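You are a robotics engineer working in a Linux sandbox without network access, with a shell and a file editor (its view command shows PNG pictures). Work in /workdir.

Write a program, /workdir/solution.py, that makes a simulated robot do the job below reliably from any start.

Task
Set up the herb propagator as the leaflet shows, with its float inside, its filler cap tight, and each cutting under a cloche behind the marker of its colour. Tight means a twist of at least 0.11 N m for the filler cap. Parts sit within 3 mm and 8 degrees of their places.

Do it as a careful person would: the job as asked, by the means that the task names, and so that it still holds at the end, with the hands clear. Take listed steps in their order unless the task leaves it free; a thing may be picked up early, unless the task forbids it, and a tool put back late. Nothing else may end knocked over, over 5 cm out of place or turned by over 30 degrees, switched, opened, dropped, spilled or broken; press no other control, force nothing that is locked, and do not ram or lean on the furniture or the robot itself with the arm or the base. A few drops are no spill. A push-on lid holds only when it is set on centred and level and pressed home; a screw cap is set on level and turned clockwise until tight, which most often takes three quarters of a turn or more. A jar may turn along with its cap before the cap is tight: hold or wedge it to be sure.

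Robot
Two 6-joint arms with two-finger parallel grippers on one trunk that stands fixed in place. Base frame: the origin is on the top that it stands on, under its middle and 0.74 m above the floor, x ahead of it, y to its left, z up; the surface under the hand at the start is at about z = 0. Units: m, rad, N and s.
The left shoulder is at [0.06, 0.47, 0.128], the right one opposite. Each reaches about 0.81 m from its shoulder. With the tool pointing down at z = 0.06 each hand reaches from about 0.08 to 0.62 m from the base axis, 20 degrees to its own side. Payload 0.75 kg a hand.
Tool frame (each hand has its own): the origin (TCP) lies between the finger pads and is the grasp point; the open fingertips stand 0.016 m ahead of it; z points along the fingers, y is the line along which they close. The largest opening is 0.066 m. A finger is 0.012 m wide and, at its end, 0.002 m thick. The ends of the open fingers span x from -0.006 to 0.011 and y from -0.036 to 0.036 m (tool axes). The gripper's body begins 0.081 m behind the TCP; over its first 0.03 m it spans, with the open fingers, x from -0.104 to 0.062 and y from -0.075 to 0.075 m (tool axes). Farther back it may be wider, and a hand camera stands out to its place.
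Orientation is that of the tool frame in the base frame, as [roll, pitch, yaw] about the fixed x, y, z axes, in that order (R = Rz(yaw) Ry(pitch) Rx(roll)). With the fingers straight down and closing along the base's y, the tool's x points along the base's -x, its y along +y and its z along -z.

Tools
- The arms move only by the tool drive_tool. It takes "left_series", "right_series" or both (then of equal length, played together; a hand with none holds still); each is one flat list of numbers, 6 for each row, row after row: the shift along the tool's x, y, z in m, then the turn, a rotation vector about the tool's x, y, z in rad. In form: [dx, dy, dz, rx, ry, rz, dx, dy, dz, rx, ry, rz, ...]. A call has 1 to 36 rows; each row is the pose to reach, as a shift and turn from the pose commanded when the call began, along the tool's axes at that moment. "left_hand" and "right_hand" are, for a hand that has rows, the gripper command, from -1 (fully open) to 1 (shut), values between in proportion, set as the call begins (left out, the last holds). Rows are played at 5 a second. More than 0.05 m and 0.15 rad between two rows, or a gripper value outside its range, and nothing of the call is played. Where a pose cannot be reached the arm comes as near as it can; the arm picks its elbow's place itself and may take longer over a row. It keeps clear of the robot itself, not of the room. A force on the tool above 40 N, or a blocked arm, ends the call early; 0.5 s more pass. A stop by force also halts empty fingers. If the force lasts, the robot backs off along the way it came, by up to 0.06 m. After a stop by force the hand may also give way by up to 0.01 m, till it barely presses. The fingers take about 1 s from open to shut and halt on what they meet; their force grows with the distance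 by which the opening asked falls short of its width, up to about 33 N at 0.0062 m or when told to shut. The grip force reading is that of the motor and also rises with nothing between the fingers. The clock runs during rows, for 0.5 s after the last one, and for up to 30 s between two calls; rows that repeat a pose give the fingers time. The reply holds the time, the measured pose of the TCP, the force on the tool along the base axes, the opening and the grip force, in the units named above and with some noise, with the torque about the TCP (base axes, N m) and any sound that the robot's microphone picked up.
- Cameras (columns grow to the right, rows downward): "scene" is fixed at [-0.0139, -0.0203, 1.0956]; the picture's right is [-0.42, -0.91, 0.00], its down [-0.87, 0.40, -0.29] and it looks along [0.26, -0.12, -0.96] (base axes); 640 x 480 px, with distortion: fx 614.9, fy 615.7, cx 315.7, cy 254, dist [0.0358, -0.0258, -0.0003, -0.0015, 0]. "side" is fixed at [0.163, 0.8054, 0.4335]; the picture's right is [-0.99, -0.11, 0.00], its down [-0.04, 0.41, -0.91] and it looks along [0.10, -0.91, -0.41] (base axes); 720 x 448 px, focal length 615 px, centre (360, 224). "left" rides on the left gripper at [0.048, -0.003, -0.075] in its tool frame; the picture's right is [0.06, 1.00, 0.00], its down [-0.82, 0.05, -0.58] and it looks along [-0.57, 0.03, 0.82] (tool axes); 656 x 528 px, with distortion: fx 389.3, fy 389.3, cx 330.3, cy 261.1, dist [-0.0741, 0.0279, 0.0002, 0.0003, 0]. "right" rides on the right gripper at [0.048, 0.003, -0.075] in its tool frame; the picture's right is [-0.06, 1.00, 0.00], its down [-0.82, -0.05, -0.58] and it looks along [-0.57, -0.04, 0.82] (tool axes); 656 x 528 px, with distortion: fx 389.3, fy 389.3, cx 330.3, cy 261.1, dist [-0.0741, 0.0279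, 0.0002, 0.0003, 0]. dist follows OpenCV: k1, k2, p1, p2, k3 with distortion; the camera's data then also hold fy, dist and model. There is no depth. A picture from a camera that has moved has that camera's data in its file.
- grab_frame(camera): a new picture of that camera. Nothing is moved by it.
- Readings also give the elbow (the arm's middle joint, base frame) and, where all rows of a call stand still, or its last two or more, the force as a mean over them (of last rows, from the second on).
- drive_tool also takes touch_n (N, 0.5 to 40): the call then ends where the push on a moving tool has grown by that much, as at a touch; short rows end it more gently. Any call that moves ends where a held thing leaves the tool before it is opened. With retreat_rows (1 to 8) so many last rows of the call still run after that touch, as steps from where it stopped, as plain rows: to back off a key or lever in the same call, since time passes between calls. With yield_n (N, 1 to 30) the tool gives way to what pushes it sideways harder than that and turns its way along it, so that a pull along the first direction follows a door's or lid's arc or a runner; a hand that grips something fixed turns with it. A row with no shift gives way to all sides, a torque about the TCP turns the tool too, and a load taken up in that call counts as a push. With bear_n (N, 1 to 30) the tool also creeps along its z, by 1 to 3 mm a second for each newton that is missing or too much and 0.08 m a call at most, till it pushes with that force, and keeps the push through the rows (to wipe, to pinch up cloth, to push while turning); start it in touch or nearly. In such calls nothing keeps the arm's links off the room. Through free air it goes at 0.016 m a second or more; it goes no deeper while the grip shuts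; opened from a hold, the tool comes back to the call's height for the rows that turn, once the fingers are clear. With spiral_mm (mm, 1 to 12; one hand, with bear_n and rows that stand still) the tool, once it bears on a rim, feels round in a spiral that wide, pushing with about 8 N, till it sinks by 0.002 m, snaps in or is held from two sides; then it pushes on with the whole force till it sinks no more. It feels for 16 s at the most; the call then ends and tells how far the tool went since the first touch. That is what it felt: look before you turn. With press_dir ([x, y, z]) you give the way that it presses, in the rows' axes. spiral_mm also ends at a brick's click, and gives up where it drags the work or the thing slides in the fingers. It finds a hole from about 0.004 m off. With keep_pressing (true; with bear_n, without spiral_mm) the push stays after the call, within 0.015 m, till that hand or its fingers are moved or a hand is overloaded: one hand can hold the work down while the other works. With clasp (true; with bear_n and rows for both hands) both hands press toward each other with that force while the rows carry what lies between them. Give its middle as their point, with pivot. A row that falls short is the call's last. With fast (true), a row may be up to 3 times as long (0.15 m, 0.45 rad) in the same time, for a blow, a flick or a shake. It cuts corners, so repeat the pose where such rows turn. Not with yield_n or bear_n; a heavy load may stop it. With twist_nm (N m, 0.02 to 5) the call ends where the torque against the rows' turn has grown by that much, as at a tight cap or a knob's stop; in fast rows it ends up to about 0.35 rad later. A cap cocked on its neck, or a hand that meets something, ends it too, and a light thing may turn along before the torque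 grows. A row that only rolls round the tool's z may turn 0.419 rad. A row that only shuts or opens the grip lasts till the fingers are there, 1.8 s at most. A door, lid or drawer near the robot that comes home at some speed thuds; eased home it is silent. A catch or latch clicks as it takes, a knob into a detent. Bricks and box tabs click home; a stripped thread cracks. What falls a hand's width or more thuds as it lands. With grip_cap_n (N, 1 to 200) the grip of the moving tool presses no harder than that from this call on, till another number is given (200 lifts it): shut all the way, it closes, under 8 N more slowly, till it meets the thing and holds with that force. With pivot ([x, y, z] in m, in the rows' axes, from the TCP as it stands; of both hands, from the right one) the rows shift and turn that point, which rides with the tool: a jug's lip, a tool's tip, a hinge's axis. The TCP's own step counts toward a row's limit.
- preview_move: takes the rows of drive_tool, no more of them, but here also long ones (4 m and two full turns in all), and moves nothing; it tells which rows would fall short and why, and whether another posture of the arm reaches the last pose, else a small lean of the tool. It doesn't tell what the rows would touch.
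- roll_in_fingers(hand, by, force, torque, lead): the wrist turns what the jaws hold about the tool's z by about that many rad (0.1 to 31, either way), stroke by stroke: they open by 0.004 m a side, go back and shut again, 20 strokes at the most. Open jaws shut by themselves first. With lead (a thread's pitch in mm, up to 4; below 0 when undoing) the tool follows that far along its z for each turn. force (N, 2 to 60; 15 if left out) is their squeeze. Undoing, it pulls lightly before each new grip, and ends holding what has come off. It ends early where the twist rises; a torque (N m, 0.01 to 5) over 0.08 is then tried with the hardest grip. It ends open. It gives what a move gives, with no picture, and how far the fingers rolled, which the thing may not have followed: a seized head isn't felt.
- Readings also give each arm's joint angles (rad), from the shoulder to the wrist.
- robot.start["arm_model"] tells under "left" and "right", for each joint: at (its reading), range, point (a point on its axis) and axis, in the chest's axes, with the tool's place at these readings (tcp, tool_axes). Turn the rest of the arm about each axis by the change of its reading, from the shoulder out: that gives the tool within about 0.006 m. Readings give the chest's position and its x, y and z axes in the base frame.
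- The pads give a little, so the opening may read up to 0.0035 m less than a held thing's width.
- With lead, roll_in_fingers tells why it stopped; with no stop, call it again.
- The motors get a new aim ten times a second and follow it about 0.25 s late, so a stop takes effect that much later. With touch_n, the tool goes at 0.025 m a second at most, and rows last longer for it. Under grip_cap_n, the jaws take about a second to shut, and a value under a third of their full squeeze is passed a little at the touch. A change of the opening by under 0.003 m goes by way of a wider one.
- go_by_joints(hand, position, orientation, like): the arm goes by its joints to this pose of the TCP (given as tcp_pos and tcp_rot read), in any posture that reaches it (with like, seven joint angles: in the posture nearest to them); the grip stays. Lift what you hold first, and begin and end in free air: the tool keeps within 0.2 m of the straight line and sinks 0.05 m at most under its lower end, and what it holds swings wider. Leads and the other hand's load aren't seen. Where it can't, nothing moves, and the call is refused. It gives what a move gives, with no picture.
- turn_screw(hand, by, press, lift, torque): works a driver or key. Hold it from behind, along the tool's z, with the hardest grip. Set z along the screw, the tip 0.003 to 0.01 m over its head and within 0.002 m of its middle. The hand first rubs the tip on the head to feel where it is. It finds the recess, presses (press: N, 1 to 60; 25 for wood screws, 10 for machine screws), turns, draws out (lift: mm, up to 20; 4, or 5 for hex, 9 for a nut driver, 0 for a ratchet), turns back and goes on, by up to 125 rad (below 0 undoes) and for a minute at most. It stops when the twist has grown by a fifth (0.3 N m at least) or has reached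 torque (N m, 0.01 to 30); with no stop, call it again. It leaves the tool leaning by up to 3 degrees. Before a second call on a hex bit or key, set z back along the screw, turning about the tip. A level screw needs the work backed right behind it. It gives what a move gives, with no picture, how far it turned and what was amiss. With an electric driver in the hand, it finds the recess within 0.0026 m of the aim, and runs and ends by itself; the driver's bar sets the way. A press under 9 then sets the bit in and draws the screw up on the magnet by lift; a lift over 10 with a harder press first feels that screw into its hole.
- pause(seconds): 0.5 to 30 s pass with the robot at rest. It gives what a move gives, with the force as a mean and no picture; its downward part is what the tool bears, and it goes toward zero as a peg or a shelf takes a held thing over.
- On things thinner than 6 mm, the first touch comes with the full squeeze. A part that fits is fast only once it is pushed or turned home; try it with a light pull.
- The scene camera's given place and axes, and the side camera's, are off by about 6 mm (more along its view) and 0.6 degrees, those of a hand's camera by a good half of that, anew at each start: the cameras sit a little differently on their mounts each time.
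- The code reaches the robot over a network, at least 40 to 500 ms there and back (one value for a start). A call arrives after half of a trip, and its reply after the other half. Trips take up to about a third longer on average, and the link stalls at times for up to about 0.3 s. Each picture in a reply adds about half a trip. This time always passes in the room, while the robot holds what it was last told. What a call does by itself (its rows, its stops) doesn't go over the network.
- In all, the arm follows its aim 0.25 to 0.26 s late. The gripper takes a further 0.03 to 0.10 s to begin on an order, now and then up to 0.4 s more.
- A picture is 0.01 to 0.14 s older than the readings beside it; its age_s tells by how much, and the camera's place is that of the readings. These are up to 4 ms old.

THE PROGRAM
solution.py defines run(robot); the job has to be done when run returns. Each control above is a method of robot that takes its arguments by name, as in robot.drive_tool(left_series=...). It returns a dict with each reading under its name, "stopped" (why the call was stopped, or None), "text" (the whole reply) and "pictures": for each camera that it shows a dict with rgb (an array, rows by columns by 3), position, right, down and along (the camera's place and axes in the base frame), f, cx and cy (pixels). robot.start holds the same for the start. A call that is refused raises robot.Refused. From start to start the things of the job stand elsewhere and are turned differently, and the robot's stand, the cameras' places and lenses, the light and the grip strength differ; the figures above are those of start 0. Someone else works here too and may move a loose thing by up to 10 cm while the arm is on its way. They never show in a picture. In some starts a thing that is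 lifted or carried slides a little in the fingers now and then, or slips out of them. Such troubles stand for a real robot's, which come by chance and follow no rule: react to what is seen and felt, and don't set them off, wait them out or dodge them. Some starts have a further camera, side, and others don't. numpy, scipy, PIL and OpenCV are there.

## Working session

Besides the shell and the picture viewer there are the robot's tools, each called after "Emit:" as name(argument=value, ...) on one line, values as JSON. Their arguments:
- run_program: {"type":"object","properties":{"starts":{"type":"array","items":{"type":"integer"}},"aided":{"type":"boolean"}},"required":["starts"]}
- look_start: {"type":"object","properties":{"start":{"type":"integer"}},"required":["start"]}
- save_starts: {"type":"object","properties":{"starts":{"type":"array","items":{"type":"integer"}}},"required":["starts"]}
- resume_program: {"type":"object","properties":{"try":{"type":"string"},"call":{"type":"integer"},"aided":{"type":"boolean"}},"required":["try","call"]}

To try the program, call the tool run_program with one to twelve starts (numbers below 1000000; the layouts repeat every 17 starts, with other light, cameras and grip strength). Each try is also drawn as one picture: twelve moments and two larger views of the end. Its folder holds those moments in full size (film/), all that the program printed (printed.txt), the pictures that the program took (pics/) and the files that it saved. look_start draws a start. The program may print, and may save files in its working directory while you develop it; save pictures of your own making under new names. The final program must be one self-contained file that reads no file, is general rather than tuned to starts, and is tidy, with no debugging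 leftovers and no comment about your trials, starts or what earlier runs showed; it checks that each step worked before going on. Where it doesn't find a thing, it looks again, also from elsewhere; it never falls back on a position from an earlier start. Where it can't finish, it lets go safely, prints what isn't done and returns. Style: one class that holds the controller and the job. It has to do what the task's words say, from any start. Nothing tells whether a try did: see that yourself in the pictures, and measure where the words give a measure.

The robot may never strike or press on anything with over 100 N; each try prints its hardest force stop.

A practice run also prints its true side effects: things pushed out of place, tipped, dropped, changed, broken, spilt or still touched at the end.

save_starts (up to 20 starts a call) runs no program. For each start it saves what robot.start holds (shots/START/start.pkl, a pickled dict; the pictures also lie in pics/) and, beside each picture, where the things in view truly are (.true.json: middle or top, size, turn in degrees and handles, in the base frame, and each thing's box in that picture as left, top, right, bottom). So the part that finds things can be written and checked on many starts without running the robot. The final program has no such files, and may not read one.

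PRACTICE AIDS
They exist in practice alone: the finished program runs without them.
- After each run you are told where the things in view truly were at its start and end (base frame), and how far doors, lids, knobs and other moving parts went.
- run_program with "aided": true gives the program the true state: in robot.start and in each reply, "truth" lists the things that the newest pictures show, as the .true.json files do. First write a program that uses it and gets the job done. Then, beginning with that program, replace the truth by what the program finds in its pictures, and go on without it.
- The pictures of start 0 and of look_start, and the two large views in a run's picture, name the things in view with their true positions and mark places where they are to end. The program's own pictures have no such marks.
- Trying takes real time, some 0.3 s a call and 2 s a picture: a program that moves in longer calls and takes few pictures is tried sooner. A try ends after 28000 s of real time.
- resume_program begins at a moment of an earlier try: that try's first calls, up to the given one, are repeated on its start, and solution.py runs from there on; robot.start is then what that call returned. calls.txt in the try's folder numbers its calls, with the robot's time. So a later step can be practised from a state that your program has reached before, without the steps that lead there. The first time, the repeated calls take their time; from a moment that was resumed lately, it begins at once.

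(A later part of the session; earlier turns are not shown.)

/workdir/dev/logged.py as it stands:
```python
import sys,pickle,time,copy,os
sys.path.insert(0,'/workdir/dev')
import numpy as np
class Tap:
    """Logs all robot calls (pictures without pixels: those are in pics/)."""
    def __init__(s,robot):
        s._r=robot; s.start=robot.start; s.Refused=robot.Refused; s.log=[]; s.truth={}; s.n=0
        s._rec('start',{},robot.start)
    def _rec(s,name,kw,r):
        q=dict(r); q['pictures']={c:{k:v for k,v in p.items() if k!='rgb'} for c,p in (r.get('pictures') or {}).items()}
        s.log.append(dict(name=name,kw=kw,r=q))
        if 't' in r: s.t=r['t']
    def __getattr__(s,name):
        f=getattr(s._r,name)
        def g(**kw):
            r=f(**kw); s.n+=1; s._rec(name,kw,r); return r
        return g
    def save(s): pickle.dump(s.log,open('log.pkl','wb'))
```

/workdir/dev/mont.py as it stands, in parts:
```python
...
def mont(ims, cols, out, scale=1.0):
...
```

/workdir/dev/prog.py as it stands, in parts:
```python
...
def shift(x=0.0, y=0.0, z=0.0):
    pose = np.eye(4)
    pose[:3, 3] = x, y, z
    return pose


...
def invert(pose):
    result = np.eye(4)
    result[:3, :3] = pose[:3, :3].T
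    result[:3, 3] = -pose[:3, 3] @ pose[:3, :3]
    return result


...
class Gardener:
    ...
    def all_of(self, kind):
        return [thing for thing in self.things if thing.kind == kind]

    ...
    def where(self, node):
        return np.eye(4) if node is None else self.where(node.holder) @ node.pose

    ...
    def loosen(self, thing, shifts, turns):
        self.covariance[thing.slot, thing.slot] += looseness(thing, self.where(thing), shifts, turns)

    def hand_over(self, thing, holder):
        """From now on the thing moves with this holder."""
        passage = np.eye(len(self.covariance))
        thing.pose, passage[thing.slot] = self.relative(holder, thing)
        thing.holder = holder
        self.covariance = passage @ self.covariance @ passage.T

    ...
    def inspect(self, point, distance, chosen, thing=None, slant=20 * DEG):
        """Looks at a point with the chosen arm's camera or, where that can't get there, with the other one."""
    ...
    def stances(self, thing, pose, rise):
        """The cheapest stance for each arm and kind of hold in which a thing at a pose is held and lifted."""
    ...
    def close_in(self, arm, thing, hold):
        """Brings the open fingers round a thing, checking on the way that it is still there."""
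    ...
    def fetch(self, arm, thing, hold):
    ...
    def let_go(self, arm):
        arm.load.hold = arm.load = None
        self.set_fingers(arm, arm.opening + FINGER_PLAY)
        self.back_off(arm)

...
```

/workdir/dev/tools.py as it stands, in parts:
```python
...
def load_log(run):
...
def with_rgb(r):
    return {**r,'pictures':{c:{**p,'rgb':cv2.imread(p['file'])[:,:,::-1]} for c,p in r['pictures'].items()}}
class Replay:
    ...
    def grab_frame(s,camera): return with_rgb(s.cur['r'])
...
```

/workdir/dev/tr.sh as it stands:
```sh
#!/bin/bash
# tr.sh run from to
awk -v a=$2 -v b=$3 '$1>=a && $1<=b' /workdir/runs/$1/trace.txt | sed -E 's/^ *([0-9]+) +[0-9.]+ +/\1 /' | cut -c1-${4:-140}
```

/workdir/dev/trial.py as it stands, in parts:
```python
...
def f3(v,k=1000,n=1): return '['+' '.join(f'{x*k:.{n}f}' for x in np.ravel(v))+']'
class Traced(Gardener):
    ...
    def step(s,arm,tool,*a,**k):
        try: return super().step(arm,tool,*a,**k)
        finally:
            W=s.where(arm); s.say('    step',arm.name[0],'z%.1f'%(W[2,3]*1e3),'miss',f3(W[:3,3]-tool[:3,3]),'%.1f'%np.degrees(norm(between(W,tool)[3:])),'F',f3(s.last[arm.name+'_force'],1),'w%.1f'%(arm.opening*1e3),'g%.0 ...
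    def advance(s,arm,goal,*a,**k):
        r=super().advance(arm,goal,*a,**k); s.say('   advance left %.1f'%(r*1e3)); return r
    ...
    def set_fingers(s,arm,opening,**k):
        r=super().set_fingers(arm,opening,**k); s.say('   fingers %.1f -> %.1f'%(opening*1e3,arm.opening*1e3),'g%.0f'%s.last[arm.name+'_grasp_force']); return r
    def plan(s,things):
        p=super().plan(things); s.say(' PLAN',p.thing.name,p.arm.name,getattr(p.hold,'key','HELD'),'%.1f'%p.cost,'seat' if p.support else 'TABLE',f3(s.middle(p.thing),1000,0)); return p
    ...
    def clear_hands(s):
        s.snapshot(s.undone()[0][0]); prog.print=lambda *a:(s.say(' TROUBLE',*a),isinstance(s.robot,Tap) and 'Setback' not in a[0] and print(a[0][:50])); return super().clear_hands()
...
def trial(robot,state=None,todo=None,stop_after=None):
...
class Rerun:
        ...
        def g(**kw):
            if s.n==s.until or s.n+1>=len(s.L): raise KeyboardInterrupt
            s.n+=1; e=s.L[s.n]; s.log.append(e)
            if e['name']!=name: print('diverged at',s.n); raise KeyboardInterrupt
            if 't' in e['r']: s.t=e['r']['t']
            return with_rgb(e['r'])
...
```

View /workdir/tmp/m.png

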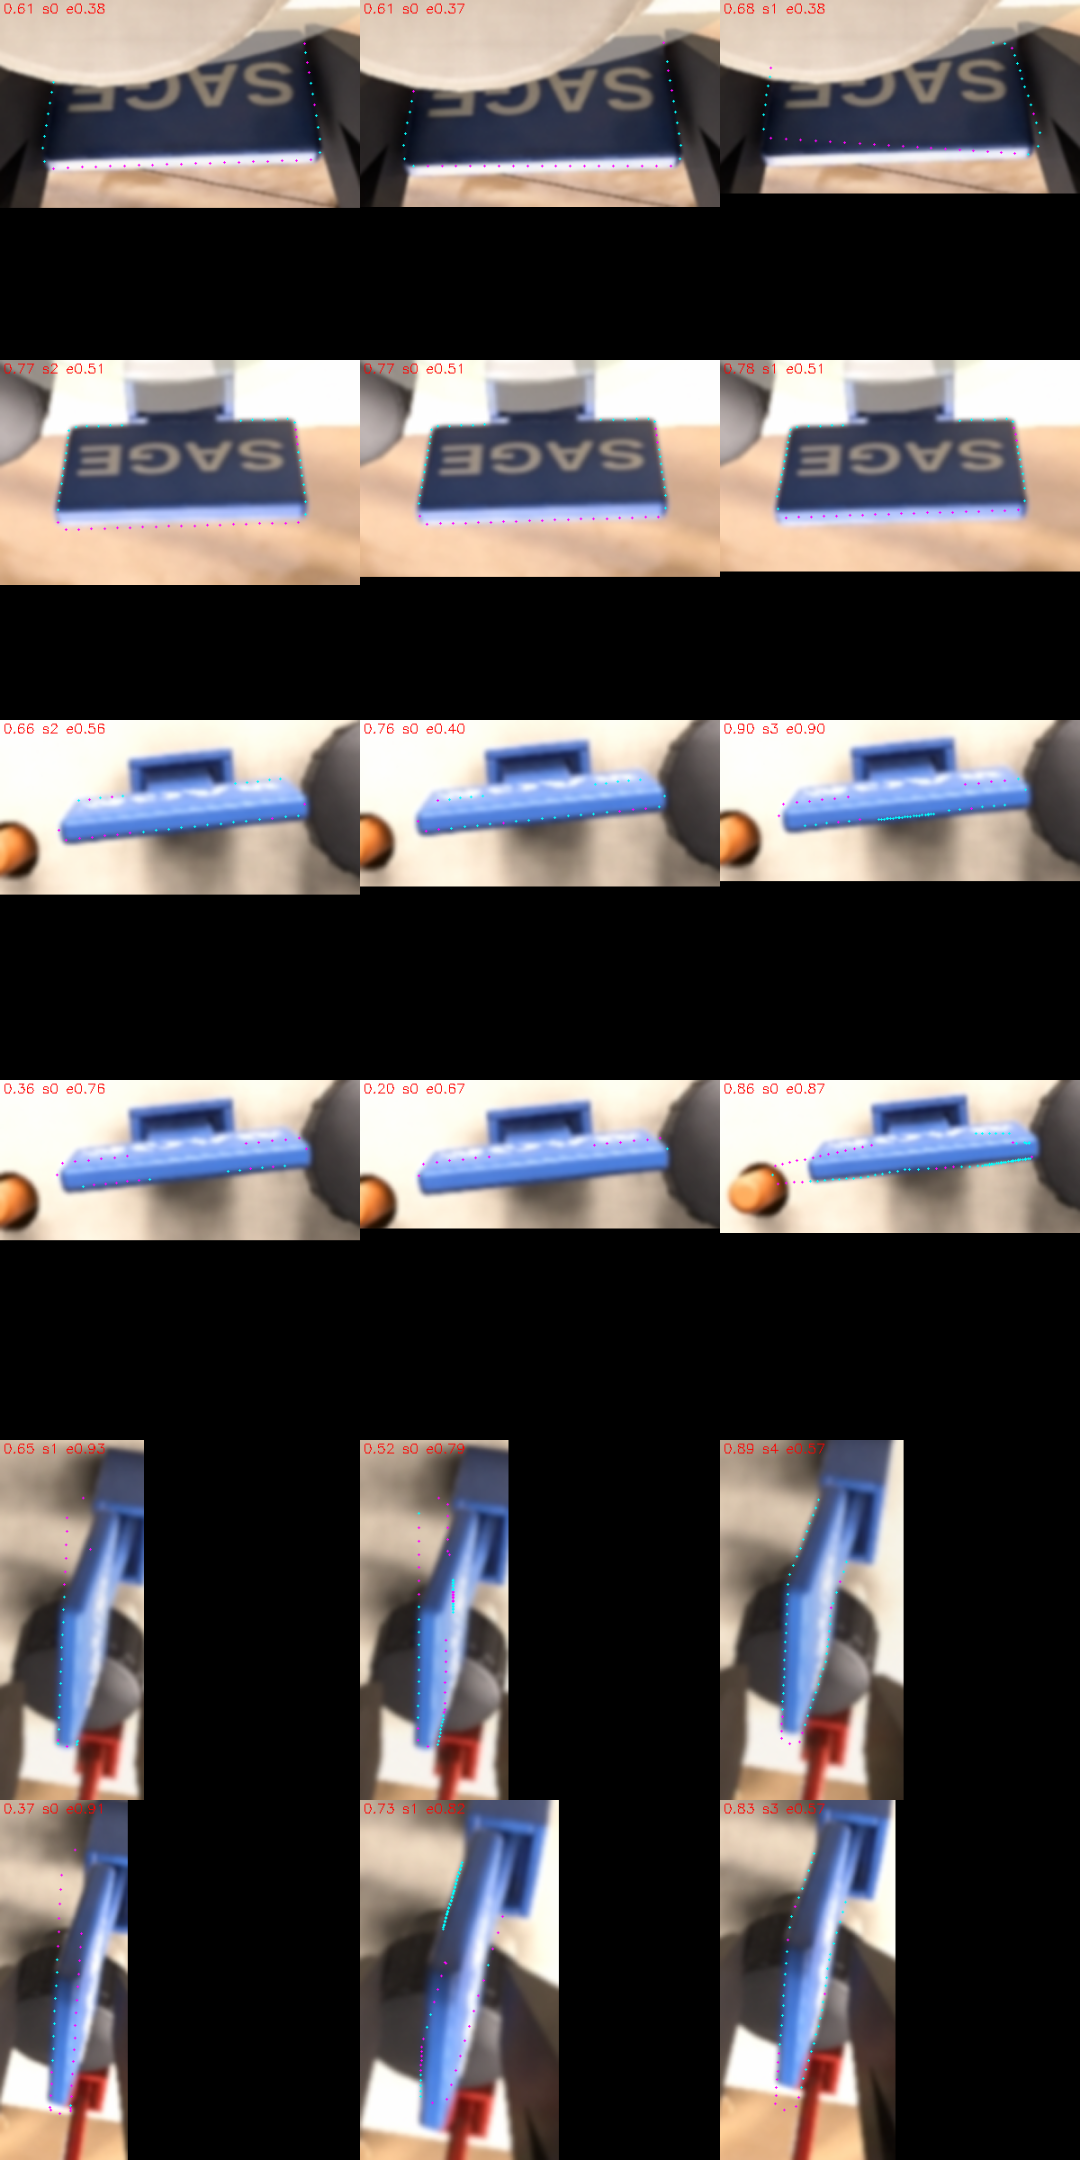

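```bash
cd /workdir/dev; python - <<'EOF'
from trial import *
L=load_log('028_start113'); ims=[]
for n in (78,82,97,99,101,103):
    r=with_rgb(L[n]['r']); p=list(r['pictures'].values())[0]; ims.append(np.ascontiguousarray(p['rgb']))
    T=r['truth']; T=T['things'] if isinstance(T,dict) else T
    print(n,[ (x['centre'],x['tilt'],x['yaw']) for x in T if 'float' in x['name']])
print(L[90]['r']['text'][:900]); print(L[89]['r']['text'][:200])
import inspect; print(inspect.getsource(mont))
mont(ims,3,'/workdir/tmp/m.png',.75)
EOF
grep -l "float" /dev/null; for d in /workdir/runs/02[0-8]_*; do n=${d##*start}; [ $((n%17)) = 11 ] && { echo $d; grep -E "PLAN float|left the tool|slipped" $d/trace.txt | head -8| cut -c1-120; }; done
```

```text
78 [([0.173, 0.414, 0.048], 0, -86.0)]
82 [([0.173, 0.414, 0.048], 0, -86.0)]
97 [([0.173, 0.441, 0.043], 50, -128.0)]
99 [([0.173, 0.441, 0.043], 50, -128.0)]
101 [([0.173, 0.441, 0.043], 50, -128.0)]
103 [([0.173, 0.441, 0.043], 50, -128.0)]
t: 201.2
left_tcp_pos: [0.1814, 0.4082, 0.1191]
left_tcp_rot: [-3.065, -0.559, -2.489]
left_force: [-0.3, -1.1, 0.5]
left_ft_torque: [-0.04, 0.07, -0.01]
left_width: 0.0
left_grasp_force: 19.6
left_joint angles: [-0.073, -0.426, 0.0, 2.475, 0.361, 1.538, 0.506]
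left_elbow: [-0.0114, 0.4634, 0.4265]
right_tcp_pos: [0.2982, -0.5499, 0.25]
right_tcp_rot: [-3.138, 0.002, 3.137]
right_force: [0.7, 0.8, 0.7]
right_ft_torque: [0.0, 0.02, -0.01]
right_width: 0.0659
right_grasp_force: 0.1
right_joint angles: [-0.321, -0.356, 0.0, 1.861, -0.003, 1.634, -0.318]
right_elbow: [0.0133, -0.4543, 0.4311]
left joints allow a turn about the tool's z of: [3.491, -2.443]
chest position: [-0.0001, 0.0, 0.1279]
chest axes: [[1.0, 0.0, 0.0], [0.0, 1.0, 0.0], [0.0, 0.0, 1.0]]
stopped in row 3 (left hand): the held thing left the tool; the commanded pose is now the measured one
t: 199.4
left_tcp_pos: [0.1825, 0.4066, 0.0896]
left_tcp_rot: [-3.061, -0.557, -2.483]
left_force: [0.0, 0.4, 4.0]
left_mean force: [0.78, 0.34, 2.83]
left_ft_torque: [0.0, -0.02, 0.0]
left_width: 0.0
def mont(ims, cols, out, scale=1.0):
    ims=[cv2.imread(i) if isinstance(i,str) else i for i in ims]
    h=max(i.shape[0] for i in ims); w=max(i.shape[1] for i in ims)
    rows=(len(ims)+cols-1)//cols
    M=np.zeros((rows*h,cols*w,3),np.uint8)
    for k,i in enumerate(ims):
        M[(k//cols)*h:(k//cols)*h+i.shape[0],(k%cols)*w:(k%cols)*w+i.shape[1]]=i
    if scale!=1: M=cv2.resize(M,None,fx=scale,fy=scale,interpolation=cv2.INTER_AREA if scale<1 else cv2.INTER_CUBIC)
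    cv2.imwrite(out,M)

/workdir/runs/020_start11
  57  123.8  PLAN float left (0, 20, 0) 0.3 seat [172 414 47]
  61  132.2  PLAN float left (0, 20, 0) 0.4 seat [172 414 47]
  65  137.7  PLAN float left (0, 20, 0) 0.4 seat [172 414 47]
  69  144.3  PLAN float left (0, 20, 0) 1.8 seat [172 414 47]
  73  149.9  PLAN float left (0, 20, 0) 1.9 seat [172 414 47]
  77  155.4  PLAN float left (0, 20, 0) 2.0 seat [172 414 47]
  81  162.2  PLAN float left (0, 40, 0) 2.9 seat [172 414 47]
  94  178.4   ! drive_tool stopped in row 3 (left hand): the held thing left the tool; the commanded pose is now the mea
/workdir/runs/026_start113
  61  139.6  PLAN float left (0, 20, 0) 0.5 seat [171 414 47]
  65  147.2  PLAN float left (0, 20, 0) 1.0 seat [171 414 47]
  69  152.3  PLAN float left (0, 20, 0) 2.0 seat [171 414 47]
  73  157.5  PLAN float left (0, 40, 0) 2.2 seat [171 414 47]
  82  172.5  PLAN float left (0, 20, 0) 2.6 seat [170 414 48]
  87  185.7  PLAN float left (0, 40, 0) 2.6 seat [170 414 48]
  91  192.2  PLAN float left (0, 10, 0) 3.5 seat [170 414 48]
  95  197.0  PLAN float left (0, 30, 0) 3.7 seat [170 414 48]
/workdir/runs/027_start113
  59  132.3  PLAN float left (0, 20, 0) 1.0 seat [171 414 47]
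  63  138.6  PLAN float left (0, -10, 0) 1.0 seat [171 414 47]
  67  146.6  PLAN float left (0, 30, 0) 1.3 seat [171 414 47]
  81  161.5  TROUBLE Setback: the float slipped out of the fingers.
  82  162.3   ! go_by_joints stopped (left hand): the held thing left the tool; the commanded pose is now the measured o
  88  171.6  PLAN float left (0, -20, 0) 2.7 seat [172 414 46]
  92  182.0  PLAN float left (0, 40, 0) 2.7 seat [172 414 46]
  96  189.4  PLAN float left (0, 40, 0) 2.9 seat [172 414 46]
/workdir/runs/028_start113
  67  170.9  PLAN float left (0, 20, 0) 1.0 seat [171 415 47]
  71  177.0  PLAN float left (0, -10, 0) 1.0 seat [171 415 47]
  75  184.8  PLAN float left (0, 30, 0) 1.3 seat [171 415 47]
  90  201.2   ! drive_tool stopped in row 3 (left hand): the held thing left the tool; the commanded pose is now the mea
  92  202.8  TROUBLE Setback: the left arm's move was cut short (stopped in row 3 (left hand): the held thing left the t
 907 2003.2  PLAN float left (0, -20, 0) 2.9 seat [170 418 45]
 911 2011.7  PLAN float left (0, 50, 0) 3.0 seat [170 418 45]
 915 2019.9  PLAN float left (0, 40, 0) 3.2 seat [170 418 45]
```

View /workdir/tmp/m.png

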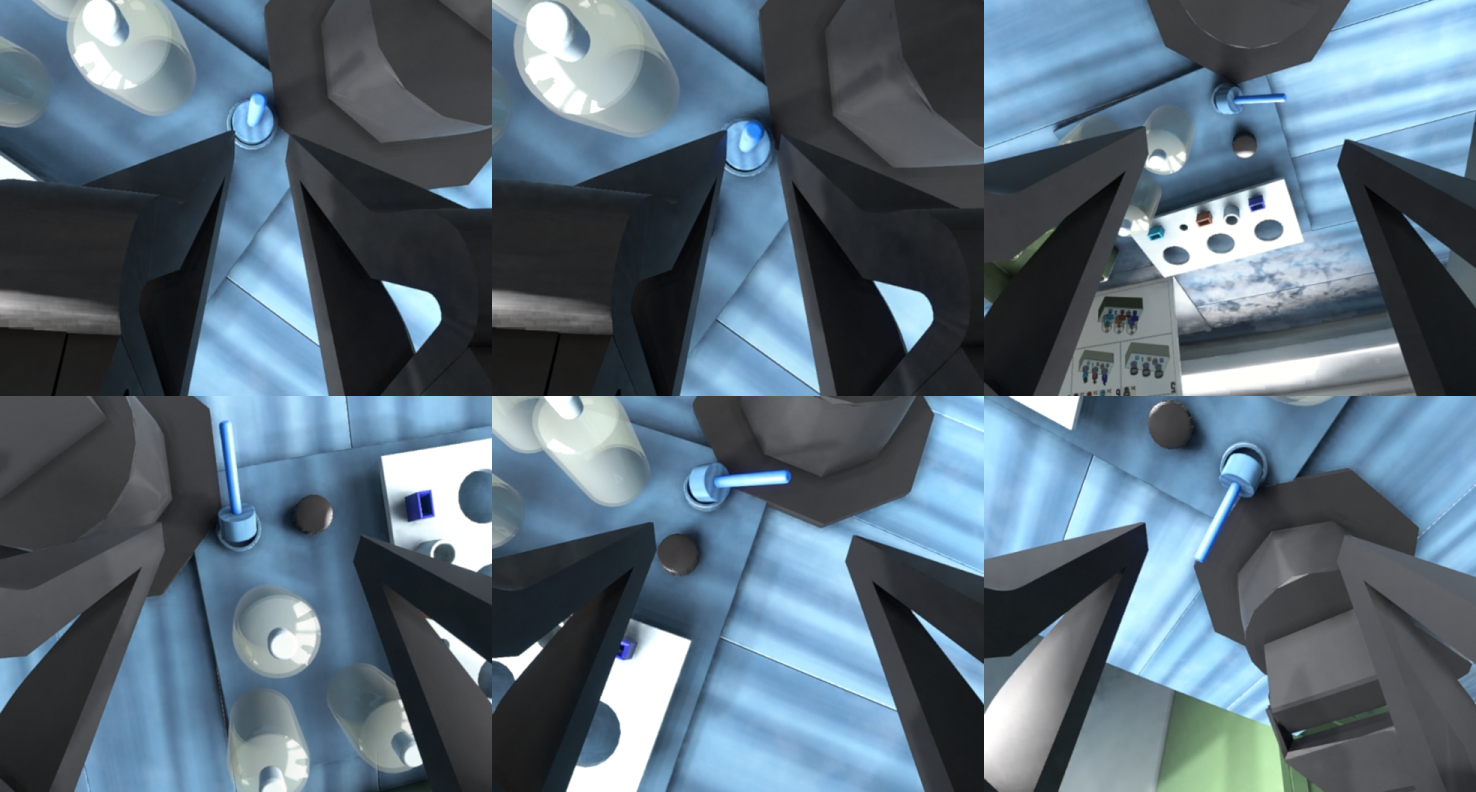

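```bash
cd /workdir; for d in runs/01[4-9]_* runs/02[0-8]_*; do [ -f $d/trace.txt ] && awk -v d=${d##*/} '/PLAN float/{p=$5" "$6 $7 $8} /fingers 0.0 ->/&&p{g=$6; getline a; getline b; s=((a b)~/left the tool|slipped/)?"SLIP":"ok"; if(p!~/,(-?10|0|-?20),/||s=="SLIP") print d,p,g,s; p=""} /PLAN deck/{exit}' $d/trace.txt; done; dev/tr.sh 026_start113 95 135 130 | grep -v look
```

```text
020_start11 left (0,40,0) 6.4 SLIP
020_start11 left (1,-100,0) 6.7 ok
020_start11 left (1,-60,0) 6.6 ok
026_start113 left (0,40,0) 7.1 SLIP
027_start113 left (0,30,0) 6.7 SLIP
027_start113 left (0,40,0) 6.8 SLIP
027_start113 left (1,90,0) 6.7 ok
028_start113 left (0,30,0) 6.5 SLIP
95 PLAN float left (0, 30, 0) 3.7 seat [170 414 48]
96 travel l [197 392 139] w17.9
97 TROUBLE Setback: the left arm would fall short.
97 == SNAP put the float in cpu 45
99 PLAN float left (0, 40, 0) 4.0 seat [170 414 48]
100 travel l [198 449 132] w17.9
103 step l z103.5 miss [0.3 1.2 -0.1] 0.3 F [1.5 0.3 0.2] w17.9 g0
104 step l z103.0 miss [-0.4 -0.5 -0.6] 0.3 F [-0.2 0.8 0.3] w17.9 g0
106 step l z102.9 miss [-0.6 -0.7 -0.3] 0.4 F [-1.7 0.0 -0.7] w17.9 g0
107 step l z102.8 miss [-0.3 1.1 -0.4] 0.3 F [-0.4 0.1 -1.2] w17.9 g0
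108 step l z103.8 miss [0.5 0.7 0.6] 0.1 F [0.7 1.0 -2.5] w17.9 g0
109 step l z100.7 miss [1.2 0.5 0.3] 0.3 F [-0.3 1.1 0.2] w17.9 g0
110 step l z96.7 miss [-0.8 -0.5 -1.1] 0.2 F [1.3 -0.2 0.2] w17.9 g0
111 step l z93.8 miss [1.2 0.9 0.6] 0.2 F [1.5 0.4 0.1] w17.9 g0
112 step l z90.7 miss [-0.8 -0.7 -0.2] 0.3 F [2.7 1.2 -0.2] w17.9 g0
113 step l z87.4 miss [1.4 -0.3 0.5] 0.2 F [0.4 0.7 1.5] w17.9 g0
114 step l z85.1 miss [0.8 0.1 0.2] 0.3 F [2.8 1.0 3.2] w17.4 g0
114 advance left 0.5
115 fingers 0.0 -> 7.1 g20
116 ! drive_tool stopped in row 3 (left hand): the held thing left the tool; the commanded pose is now the measured one [] 
118 step l z114.2 miss [-1.8 0.9 0.0] 0.5 F [0.3 -0.6 0.3] w0.0 g20
118 TROUBLE Setback: the left arm's move was cut short (stopped in row 3 (left hand): the held thing left the tool).
118 == SNAP put the float in cpu 48
121 step l z159.4 miss [-0.7 0.6 -0.7] 0.2 F [-1.3 -0.4 -1.5] w0.0 g20
122 travel l [148 465 271] w65.9
124 travel l [195 424 204] w65.9
125 PLAN float left (0, 20, 0) 4.0 seat [171 413 46]
126 travel l [175 389 142] w17.9
127 TROUBLE Setback: the left arm would fall short.
127 == SNAP put the float in cpu 52
129 PLAN float left (0, 50, 0) 4.5 seat [171 413 46]
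130 travel l [224 419 121] w17.9
132 TROUBLE Setback: the float isn't where it was.
132 == SNAP put the float in cpu 55
135 travel l [164 333 264] w65.9
```

```bash
cd /workdir; sed -n '/^def paint_maps/,$p' src/c_vision.py | head -5; grep -n "^def " src/c_vision.py; sed -n '/^def match_silhouettes/,$p' src/c_vision.py
```

```text
3:def bleached(colour, glare):
10:def likeness(rgb, paint):
47:def view_of(picture):
57:def paint_map(view, paint):
63:def spots_of(points):
67:def pixels(view, spots):
77:def sample(image, at):
81:def in_frame(view, at, margin=3):
85:def uncovered(view, bodies, paints):
98:def visible_edges(view, shape, pose, others):
133:def sidedness(view, edges, at):
139:def slide_edges(view, edges, pose, reach):
153:def find_edges(view, edges, reach):
173:def veiled(view, shape, edges):
187:def snap_outline(view, shape, pose, expected, prior, others, reach):
212:def fit_outline(view, shape, expected, spread, others, guess=None):
235:def fit_noise(view, fit, flaw):
247:def match_silhouettes(view, thing, poses, free, slack):
283:def likely_spots(view, camera, thing, free):
304:def on_level(camera, spot, height):
310:def looseness(thing, pose, shifts, turns):
319:def recognise(view, camera, thing, others, spots=None, floor=0.0):
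def match_silhouettes(view, thing, poses, free, slack):
    """Slides the thing's silhouette over the picture by up to `slack`, for poses that share a line of sight.

    Returns, for each pose, how well the silhouette fits at best and the spot where its middle then is.
    """
    middle = carry(poses[0], thing.shape.middle)
    half = 30 if thing.kind in ("deck", "marker", "float") else 16
    pitch = 1.15 * thing.shape.radius * norm(middle) / middle[2] ** 2 / half
    play = int(slack / middle[2] / pitch) + 1
    steps = np.arange(-half - play, half + play + 1) * pitch
    grid = np.stack(np.meshgrid(steps, steps), -1) + spots_of(middle)
    at = pixels(view, grid)
    clear = np.float32(sample(free, at) > 0.5)

    def slide(image, stencil):
        return cv2.matchTemplate(image * clear, stencil, cv2.TM_CCORR)

    patches = {paint: cv2.GaussianBlur(sample(paint_map(view, paint), at), (0, 0), 0.8) for paint in thing.paints}
    results = []
    for pose in poses:
        drawn = cast([(thing.shape, pose)], grid[play:-play, play:-play].reshape(-1, 2))[1].reshape(2 * half + 1, -1)
        window = cv2.dilate(np.float32(drawn != ""), np.ones((13, 13)))
        area, score = slide(clear, window) + 1e-3, 0
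        for paint, weight in thing.paints.items():
            stencil = cv2.GaussianBlur(np.float32((drawn == paint) | (drawn == "soft")), (0, 0), 0.8)
            shown, mean = np.maximum(slide(clear, stencil), 0), slide(patches[paint], window) / area
            spread = np.maximum(slide(clear, stencil ** 2) - shown ** 2 / area, 0.5)
            scatter = np.maximum(slide(patches[paint] ** 2, window) - area * mean ** 2, 0.1)
            common = slide(patches[paint], stencil) - shown * mean
            score = score + (weight * common / np.sqrt(spread * scatter) * ramp(common / spread, 0, 0.25)
                             * ramp(shown / (stencil.sum() + 1e-3), 0.1, 0.8) ** 0.5)
        row, column = np.unravel_index(score.argmax(), score.shape)
        results.append((score[row, column], grid[row + half, column + half]))
    return results


def likely_spots(view, camera, thing, free):
    """The spots of the picture at which the thing's main paint gathers over the table."""
    pitch, height = 4 * MM, carry(thing.rests[0].pose, thing.shape.middle)[2]
    xs, ys = np.meshgrid(np.arange(-0.06, 0.72, pitch), np.arange(-0.72, 0.72, pitch), indexing="ij")
    seen = carry(invert(camera), np.stack([xs, ys, np.full(xs.shape, height)], -1))
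    spots = spots_of(seen)
    at = pixels(view, spots)
    clear = sample(free, at) * (seen[..., 2] > 0.05).astype(np.float32)
    paint = sample(paint_map(view, next(iter(thing.paints))), at) * clear
    size = (0.15 if thing.kind in ("marker", "float") else 0.3) * thing.shape.radius / pitch
    window = (2 * int(4 * size) + 1,) * 2
    ground = cv2.blur(paint, window) / np.maximum(cv2.blur(clear, window), 1e-3)
    heat = cv2.GaussianBlur(paint - ground * clear, (0, 0), size)
    found, least = [], max(0.05, 0.3 * heat.max())
    while len(found) < 6 and heat.max() > least:
        peak = np.unravel_index(heat.argmax(), heat.shape)
        found.append(spots[peak])
        heat[np.hypot(xs - xs[peak], ys - ys[peak]) < thing.shape.radius] = 0
    return found


def on_level(camera, spot, height):
    """Where the line of sight through a spot reaches a height."""
    ray = camera[:3, :3] @ np.r_[spot, 1]
    return camera[:3, 3] + ray * (height - camera[2, 3]) / min(ray[2], -0.05)


def looseness(thing, pose, shifts, turns):
    """The covariance of a thing's pose that may shift along the room's axes and turn about its middle."""
    lever = adjoint(invert(pose) @ shift(*carry(pose, thing.shape.middle)))
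    if thing.round:
        lever[5] = 0
    spreads = np.r_[np.broadcast_to(shifts, 3), np.broadcast_to(turns, 3)]
    return lever @ np.diag(spreads ** 2) @ lever.T + 1e-10 * np.eye(6)


def recognise(view, camera, thing, others, spots=None, floor=0.0):
    """Searches the picture for a thing in any of the ways that it may lie on a floor; gives the best find or None."""
    hiding = {"blind", "paper", *thing.paints}
    if thing.kind in ("pot", "cap", "cloche"):
        hiding = hiding - {"white"} if floor else hiding | {"green", "white"}
    if thing.colour == "yellow" and not floor:
        hiding |= {"white", "glass"}
    camera, free = shift(z=-floor) @ camera, uncovered(view, others, hiding)
    guesses = []
    for spot, rest in itertools.product(spots or likely_spots(view, camera, thing, free), thing.rests):
        height = carry(rest.pose, thing.shape.middle)[2]
        if camera[2, 3] < height + 0.02:
            continue
        poses = [turn("z", yaw * DEG) @ rest.pose for yaw in rest.yaws]
        place = invert(camera) @ shift(*on_level(camera, spot, height)[:2])
        matches = match_silhouettes(view, thing, [place @ pose for pose in poses], free, 0.6 * thing.shape.radius)
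        guesses += [Record(score=score - rest.rarity, pose=shift(*on_level(camera, best, height)[:2]) @ pose, rest=rest)
                    for (score, best), pose in sorted(zip(matches, poses), key=lambda match: -match[0][0])[:3]]
    finds, crisp = [], 0.6 if floor else min(thing.crisp, view.crisp)
    for guess in sorted(guesses, key=lambda guess: -guess.score)[:5]:
        if guess.score > 0.45:
            doubt = looseness(thing, guess.pose, [0.05 * thing.shape.radius] * 2 + [6 * MM],
                              np.hypot([guess.rest.wobble] * 2 + [0.1], 0.02))
            fit = fit_outline(view, thing.shape, invert(camera) @ guess.pose, doubt, others)
            if fit and fit.share > crisp and fit.edges.exposed > 0.3 and fit.surprise < 60:
                guess.score += 0.5 * fit.share - 0.005 * fit.surprise
                guess.pose, guess.fitted = shift(z=floor) @ guess.pose, fit.pose
                finds.append(guess)
    return max(finds, key=lambda find: find.score, default=None)
```

```bash
cd /workdir; grep -E "SNAP put the (float|deck)" runs/028_start112/trace.txt; cat > solution.py <<'EOF'
import sys; sys.path.insert(0,'/workdir/dev')
from trial import *
def todo(g):
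    f=g.all_of('float')[0]
    for lean in (40,30,-30,0):
        S=[s for s in g.stances(f,g.where(f),0.033).values() if s.hold.key[:2]==(0,lean) and s.arm.name=='left']
        if not S: print('none',lean); continue
        s=S[0]; goal=g.where(f)
        try:
            g.fetch(s.arm,f,s.hold); print(lean,'lifted',s.arm.opening)
            g.advance(s.arm,goal@invert(f.pose)); g.hand_over(f,None); g.let_go(s.arm); g.loosen(f,0.002,0.02)
        except RuntimeError as e:
            print(lean,e); return
def run(robot):
    import glob
    n=int([l for l in open('/workdir/runs/028_start112/trace.txt') if 'SNAP put the float' in l][0].split()[0])
    trial(robot,state=f'/workdir/runs/028_start112/state/{n}.pkl',todo=todo)
EOF
sed -n 55,75p runs/028_start112/calls.txt | cut -c1-100
```

```text
  33   87.6 == SNAP put the float in cpu 27
  65  121.3 == SNAP put the deck in cpu 31
55 110.7 s drive_tool
56 111.4 s drive_tool
57 112.2 s drive_tool
58 112.9 s drive_tool
59 113.7 s drive_tool
60 113.7 s grab_frame
61 115.7 s drive_tool
62 117.1 s drive_tool
63 117.2 s grab_frame
64 121.3 s drive_tool
65 121.4 s grab_frame
66 122.5 s go_by_joints
67 123.2 s go_by_joints
68 131.8 s drive_tool
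69 132.9 s drive_tool
70 133.0 s preview_move
71 133.0 s grab_frame
72 134.4 s drive_tool
73 134.5 s grab_frame
74 135.4 s drive_tool
75 136.2 s drive_tool
```

Emit:
resume_program(try="028_start112", call=33, aided=true)

```text
start 112: the program ran to its end; ended at 175 s after 94 calls; force stops 0; side effects: none; picture: runs/029_start112/film.png
truly, at the start (base frame, m): stoneware trough middle [0.276, 0.022, 0.031], turned 177.0 degrees; level float middle [0.163, 0.347, 0.048], turned -84.0 degrees; pot deck middle [0.346, 0.28, 0.034], turned -84.0 degrees; net pot middle [0.2, -0.096, 0.024], turned 99.0 degrees; basil cutting middle [0.285, -0.37, 0.047], turned -90.0 degrees; basil marker middle [0.195, -0.29, 0.034], turned -90.0 degrees; cloche middle [0.2, 0.277, 0.051], turned -84.0 degrees; net pot middle [0.366, -0.101, 0.024], turned -42.0 degrees; sage cutting middle [0.285, -0.21, 0.047], turned -90.0 degrees; sage marker middle [0.195, -0.365, 0.034], turned -90.0 degrees; cloche middle [0.17, 0.182, 0.051], turned -84.0 degrees; net pot middle [0.088, -0.308, 0.021], turned -105.0 degrees; oregano cutting middle [0.285, -0.289, 0.047], turned -90.0 degrees; oregano marker middle [0.195, -0.215, 0.034], turned -90.0 degrees; cloche middle [0.257, 0.195, 0.051], turned -84.0 degrees; filler cap middle [0.223, 0.353, 0.016], turned -84.0 degrees
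truly, at the end (base frame, m): stoneware trough middle [0.276, 0.022, 0.031], turned 177.0 degrees; level float middle [0.164, 0.348, 0.048], turned -86.0 degrees; pot deck middle [0.346, 0.28, 0.034], turned -84.0 degrees; net pot middle [0.2, -0.096, 0.024], turned 99.0 degrees; basil cutting middle [0.285, -0.37, 0.047], turned -90.0 degrees; basil marker middle [0.195, -0.29, 0.034], turned -90.0 degrees; cloche middle [0.2, 0.277, 0.051], turned -84.0 degrees; net pot middle [0.366, -0.101, 0.024], turned -42.0 degrees; sage cutting middle [0.285, -0.21, 0.047], turned -90.0 degrees; sage marker middle [0.195, -0.365, 0.034], turned -90.0 degrees; cloche middle [0.17, 0.182, 0.051], turned -84.0 degrees; net pot middle [0.088, -0.308, 0.021], turned -105.0 degrees; oregano cutting middle [0.285, -0.289, 0.047], turned -90.0 degrees; oregano marker middle [0.195, -0.215, 0.034], turned -90.0 degrees; cloche middle [0.257, 0.195, 0.051], turned -84.0 degrees; filler cap middle [0.223, 0.353, 0.016], turned -84.0 degrees
40 lifted 0.0065
30 lifted 0.0065
-30 lifted 0.0068
0 lifted 0.0065
GRADE deck 270.0/0, float 303.8/0, cap 98.9/0, pot 457.7/0, red cutting 730.2/0, cloche 177.4/0, red marker 649.1/0, pot 383.0/0, blue cutting 498.5/0, cloche 140.3/0, blue marker 650.8/0, pot 308.5/0, yellow cutting 504.1/0, cloche 118.5/0, yellow marker 433.5/0
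time 174 calls 94 cpu 6
```

```bash
cd /workdir; cat > solution.py <<'EOF'
import sys; sys.path.insert(0,'/workdir/dev')
from trial import *
def todo(g):
    f=g.all_of('float')[0]; g.clear_hands()
    p=g.plan([f]); arm=p.arm
    g.close_in(arm,f,p.hold)
    def show(tag):
        r=g.robot.grab_frame(camera='left'); T=r['truth']; T=T['things'] if isinstance(T,dict) else T
        print(tag,g.robot.n,f3(g.where(arm)[:3,3]),arm.force,arm.opening,[(x['centre'],x['tilt']) for x in T if 'float' in x['name']])
    show('open'); g.robot.grab_frame(camera='scene'); g.robot.grab_frame(camera='side')
    g.set_fingers(arm,0,grip_cap_n=18); show('shut')
    W=g.where(arm)
    for k in range(1,12):
        try: g.step(arm,shift(z=0.003*k)@W)
        finally: show(k)
def run(robot):
    trial(robot,state=f'/workdir/runs/028_start113/state/73.pkl',todo=todo)
EOF
```

```text
(no output)
```

Emit:
resume_program(try="028_start113", call=73, aided=true)

```text
start 113: the program ran to its end; ended at 210 s after 42 calls; force stops 0; side effects: prop float is still touched; picture: runs/030_start113/film.png
truly, at the start (base frame, m): stoneware trough middle [0.32, 0.04, 0.031], turned -84.0 degrees; level float middle [0.173, 0.414, 0.048], turned -86.0 degrees; pot deck middle [0.353, 0.339, 0.034], turned -86.0 degrees; net pot middle [0.093, -0.244, 0.021], turned 96.0 degrees; basil cutting middle [0.285, -0.32, 0.047], turned -90.0 degrees; basil marker middle [0.195, -0.24, 0.034], turned -90.0 degrees; cloche middle [0.189, 0.337, 0.051], turned 8.0 degrees; net pot middle [0.145, -0.036, 0.024], turned 139.0 degrees; sage cutting middle [0.285, -0.16, 0.047], turned -90.0 degrees; sage marker middle [0.195, -0.315, 0.034], turned -90.0 degrees; cloche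 middle [0.173, 0.248, 0.051], turned -86.0 degrees; net pot middle [0.277, -0.429, 0.021], turned -34.0 degrees; oregano cutting middle [0.285, -0.24, 0.047], turned -90.0 degrees; oregano marker middle [0.195, -0.165, 0.034], turned -90.0 degrees; cloche middle [0.261, 0.259, 0.051], turned -86.0 degrees; filler cap middle [0.233, 0.417, 0.016], turned -86.0 degrees
truly, at the end (base frame, m): stoneware trough middle [0.32, 0.04, 0.031], turned -84.0 degrees; level float middle [0.174, 0.414, 0.081], turned -87.0 degrees; pot deck middle [0.353, 0.339, 0.034], turned -86.0 degrees; net pot middle [0.093, -0.244, 0.021], turned 96.0 degrees; basil cutting middle [0.285, -0.32, 0.047], turned -90.0 degrees; basil marker middle [0.195, -0.24, 0.034], turned -90.0 degrees; cloche middle [0.189, 0.337, 0.051], turned 8.0 degrees; net pot middle [0.145, -0.036, 0.024], turned 139.0 degrees; sage cutting middle [0.285, -0.16, 0.047], turned -90.0 degrees; sage marker middle [0.195, -0.315, 0.034], turned -90.0 degrees; cloche middle [0.173, 0.248, 0.051], turned -86.0 degrees; net pot middle [0.277, -0.429, 0.021], turned -34.0 degrees; oregano cutting middle [0.285, -0.24, 0.047], turned -90.0 degrees; oregano marker middle [0.195, -0.165, 0.034], turned -90.0 degrees; cloche middle [0.261, 0.259, 0.051], turned -86.0 degrees; filler cap middle [0.233, 0.417, 0.016], turned -86.0 degrees
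open 15 [176.1 416.3 85.5] [ 3.5 -0.8  3.4] 0.0172 [([0.173, 0.414, 0.048], 0)]
shut 19 [174.6 417.5 84.2] [ 2.7 -0.2  5.8] 0.0068 [([0.173, 0.413, 0.048], 0)]
1 21 [173.6 417.6 86.5] [ 0.5 -0.5 -2.3] 0.0068 [([0.173, 0.414, 0.05], 0)]
2 23 [175.2 417.8 90.0] [-1.2 -0.1 -3.1] 0.0068 [([0.174, 0.414, 0.054], 0)]
3 25 [174.9 417.7 93.5] [ 0.3 -0.4 -3. ] 0.0068 [([0.174, 0.414, 0.057], 0)]
4 27 [175.2 417.6 96.5] [ 0.5  0.7 -3. ] 0.0068 [([0.174, 0.413, 0.06], 0)]
5 29 [174.7 417.1 98.8] [ 1.2 -0.4 -3.8] 0.0068 [([0.173, 0.413, 0.063], 1)]
6 31 [175.0 418.1 102.8] [ 0.5 -0.5 -2.8] 0.0068 [([0.174, 0.414, 0.066], 1)]
7 33 [174.8 417.3 105.6] [ 0.7  0.2 -1.8] 0.0068 [([0.174, 0.413, 0.069], 1)]
8 35 [174.6 417.2 108.4] [ 1.  -0.5 -1.8] 0.0068 [([0.173, 0.413, 0.072], 1)]
9 37 [174.3 417.1 111.4] [ 0.8 -0.3 -2.3] 0.0068 [([0.173, 0.413, 0.075], 1)]
10 39 [174.6 417.2 113.8] [ 0.9 -0.4 -2.6] 0.0068 [([0.173, 0.413, 0.077], 1)]
11 41 [174.9 417.7 117.5] [ 0.4 -0.8 -1.6] 0.0068 [([0.174, 0.414, 0.081], 1)]
GRADE deck 303.2/0, float 432.9/1, cap 98.9/0, pot 502.7/0, red cutting 739.7/0, cloche 189.8/0, red marker 661.1/0, pot 439.5/0, blue cutting 507.9/0, cloche 139.3/0, blue marker 662.2/0, pot 380.6/0, yellow cutting 513.9/0, cloche 118.4/0, yellow marker 444.4/0
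time 210 calls 42 cpu 3
```

```bash
cd /workdir/dev; python - <<'EOF'
from trial import *
import glob
F=sorted(glob.glob('/workdir/runs/030_start113/pics/*.png')); print([f.split('/')[-1] for f in F])
s=[f for f in F if 'scene' in f][-1]; d=[f for f in F if 'side' in f][-1]
mont([s,d],2,'/workdir/tmp/m.png',1)
EOF
```

```text
['099_left.png', '102_left.png', '110_left.png', '111_scene.png', '112_side.png', '114_left.png', '116_left.png', '118_left.png', '120_left.png', '122_left.png', '124_left.png', '126_left.png', '128_left.png', '130_left.png', '132_left.png', '135_left.png', '137_left.png', '138_scene.png']
```

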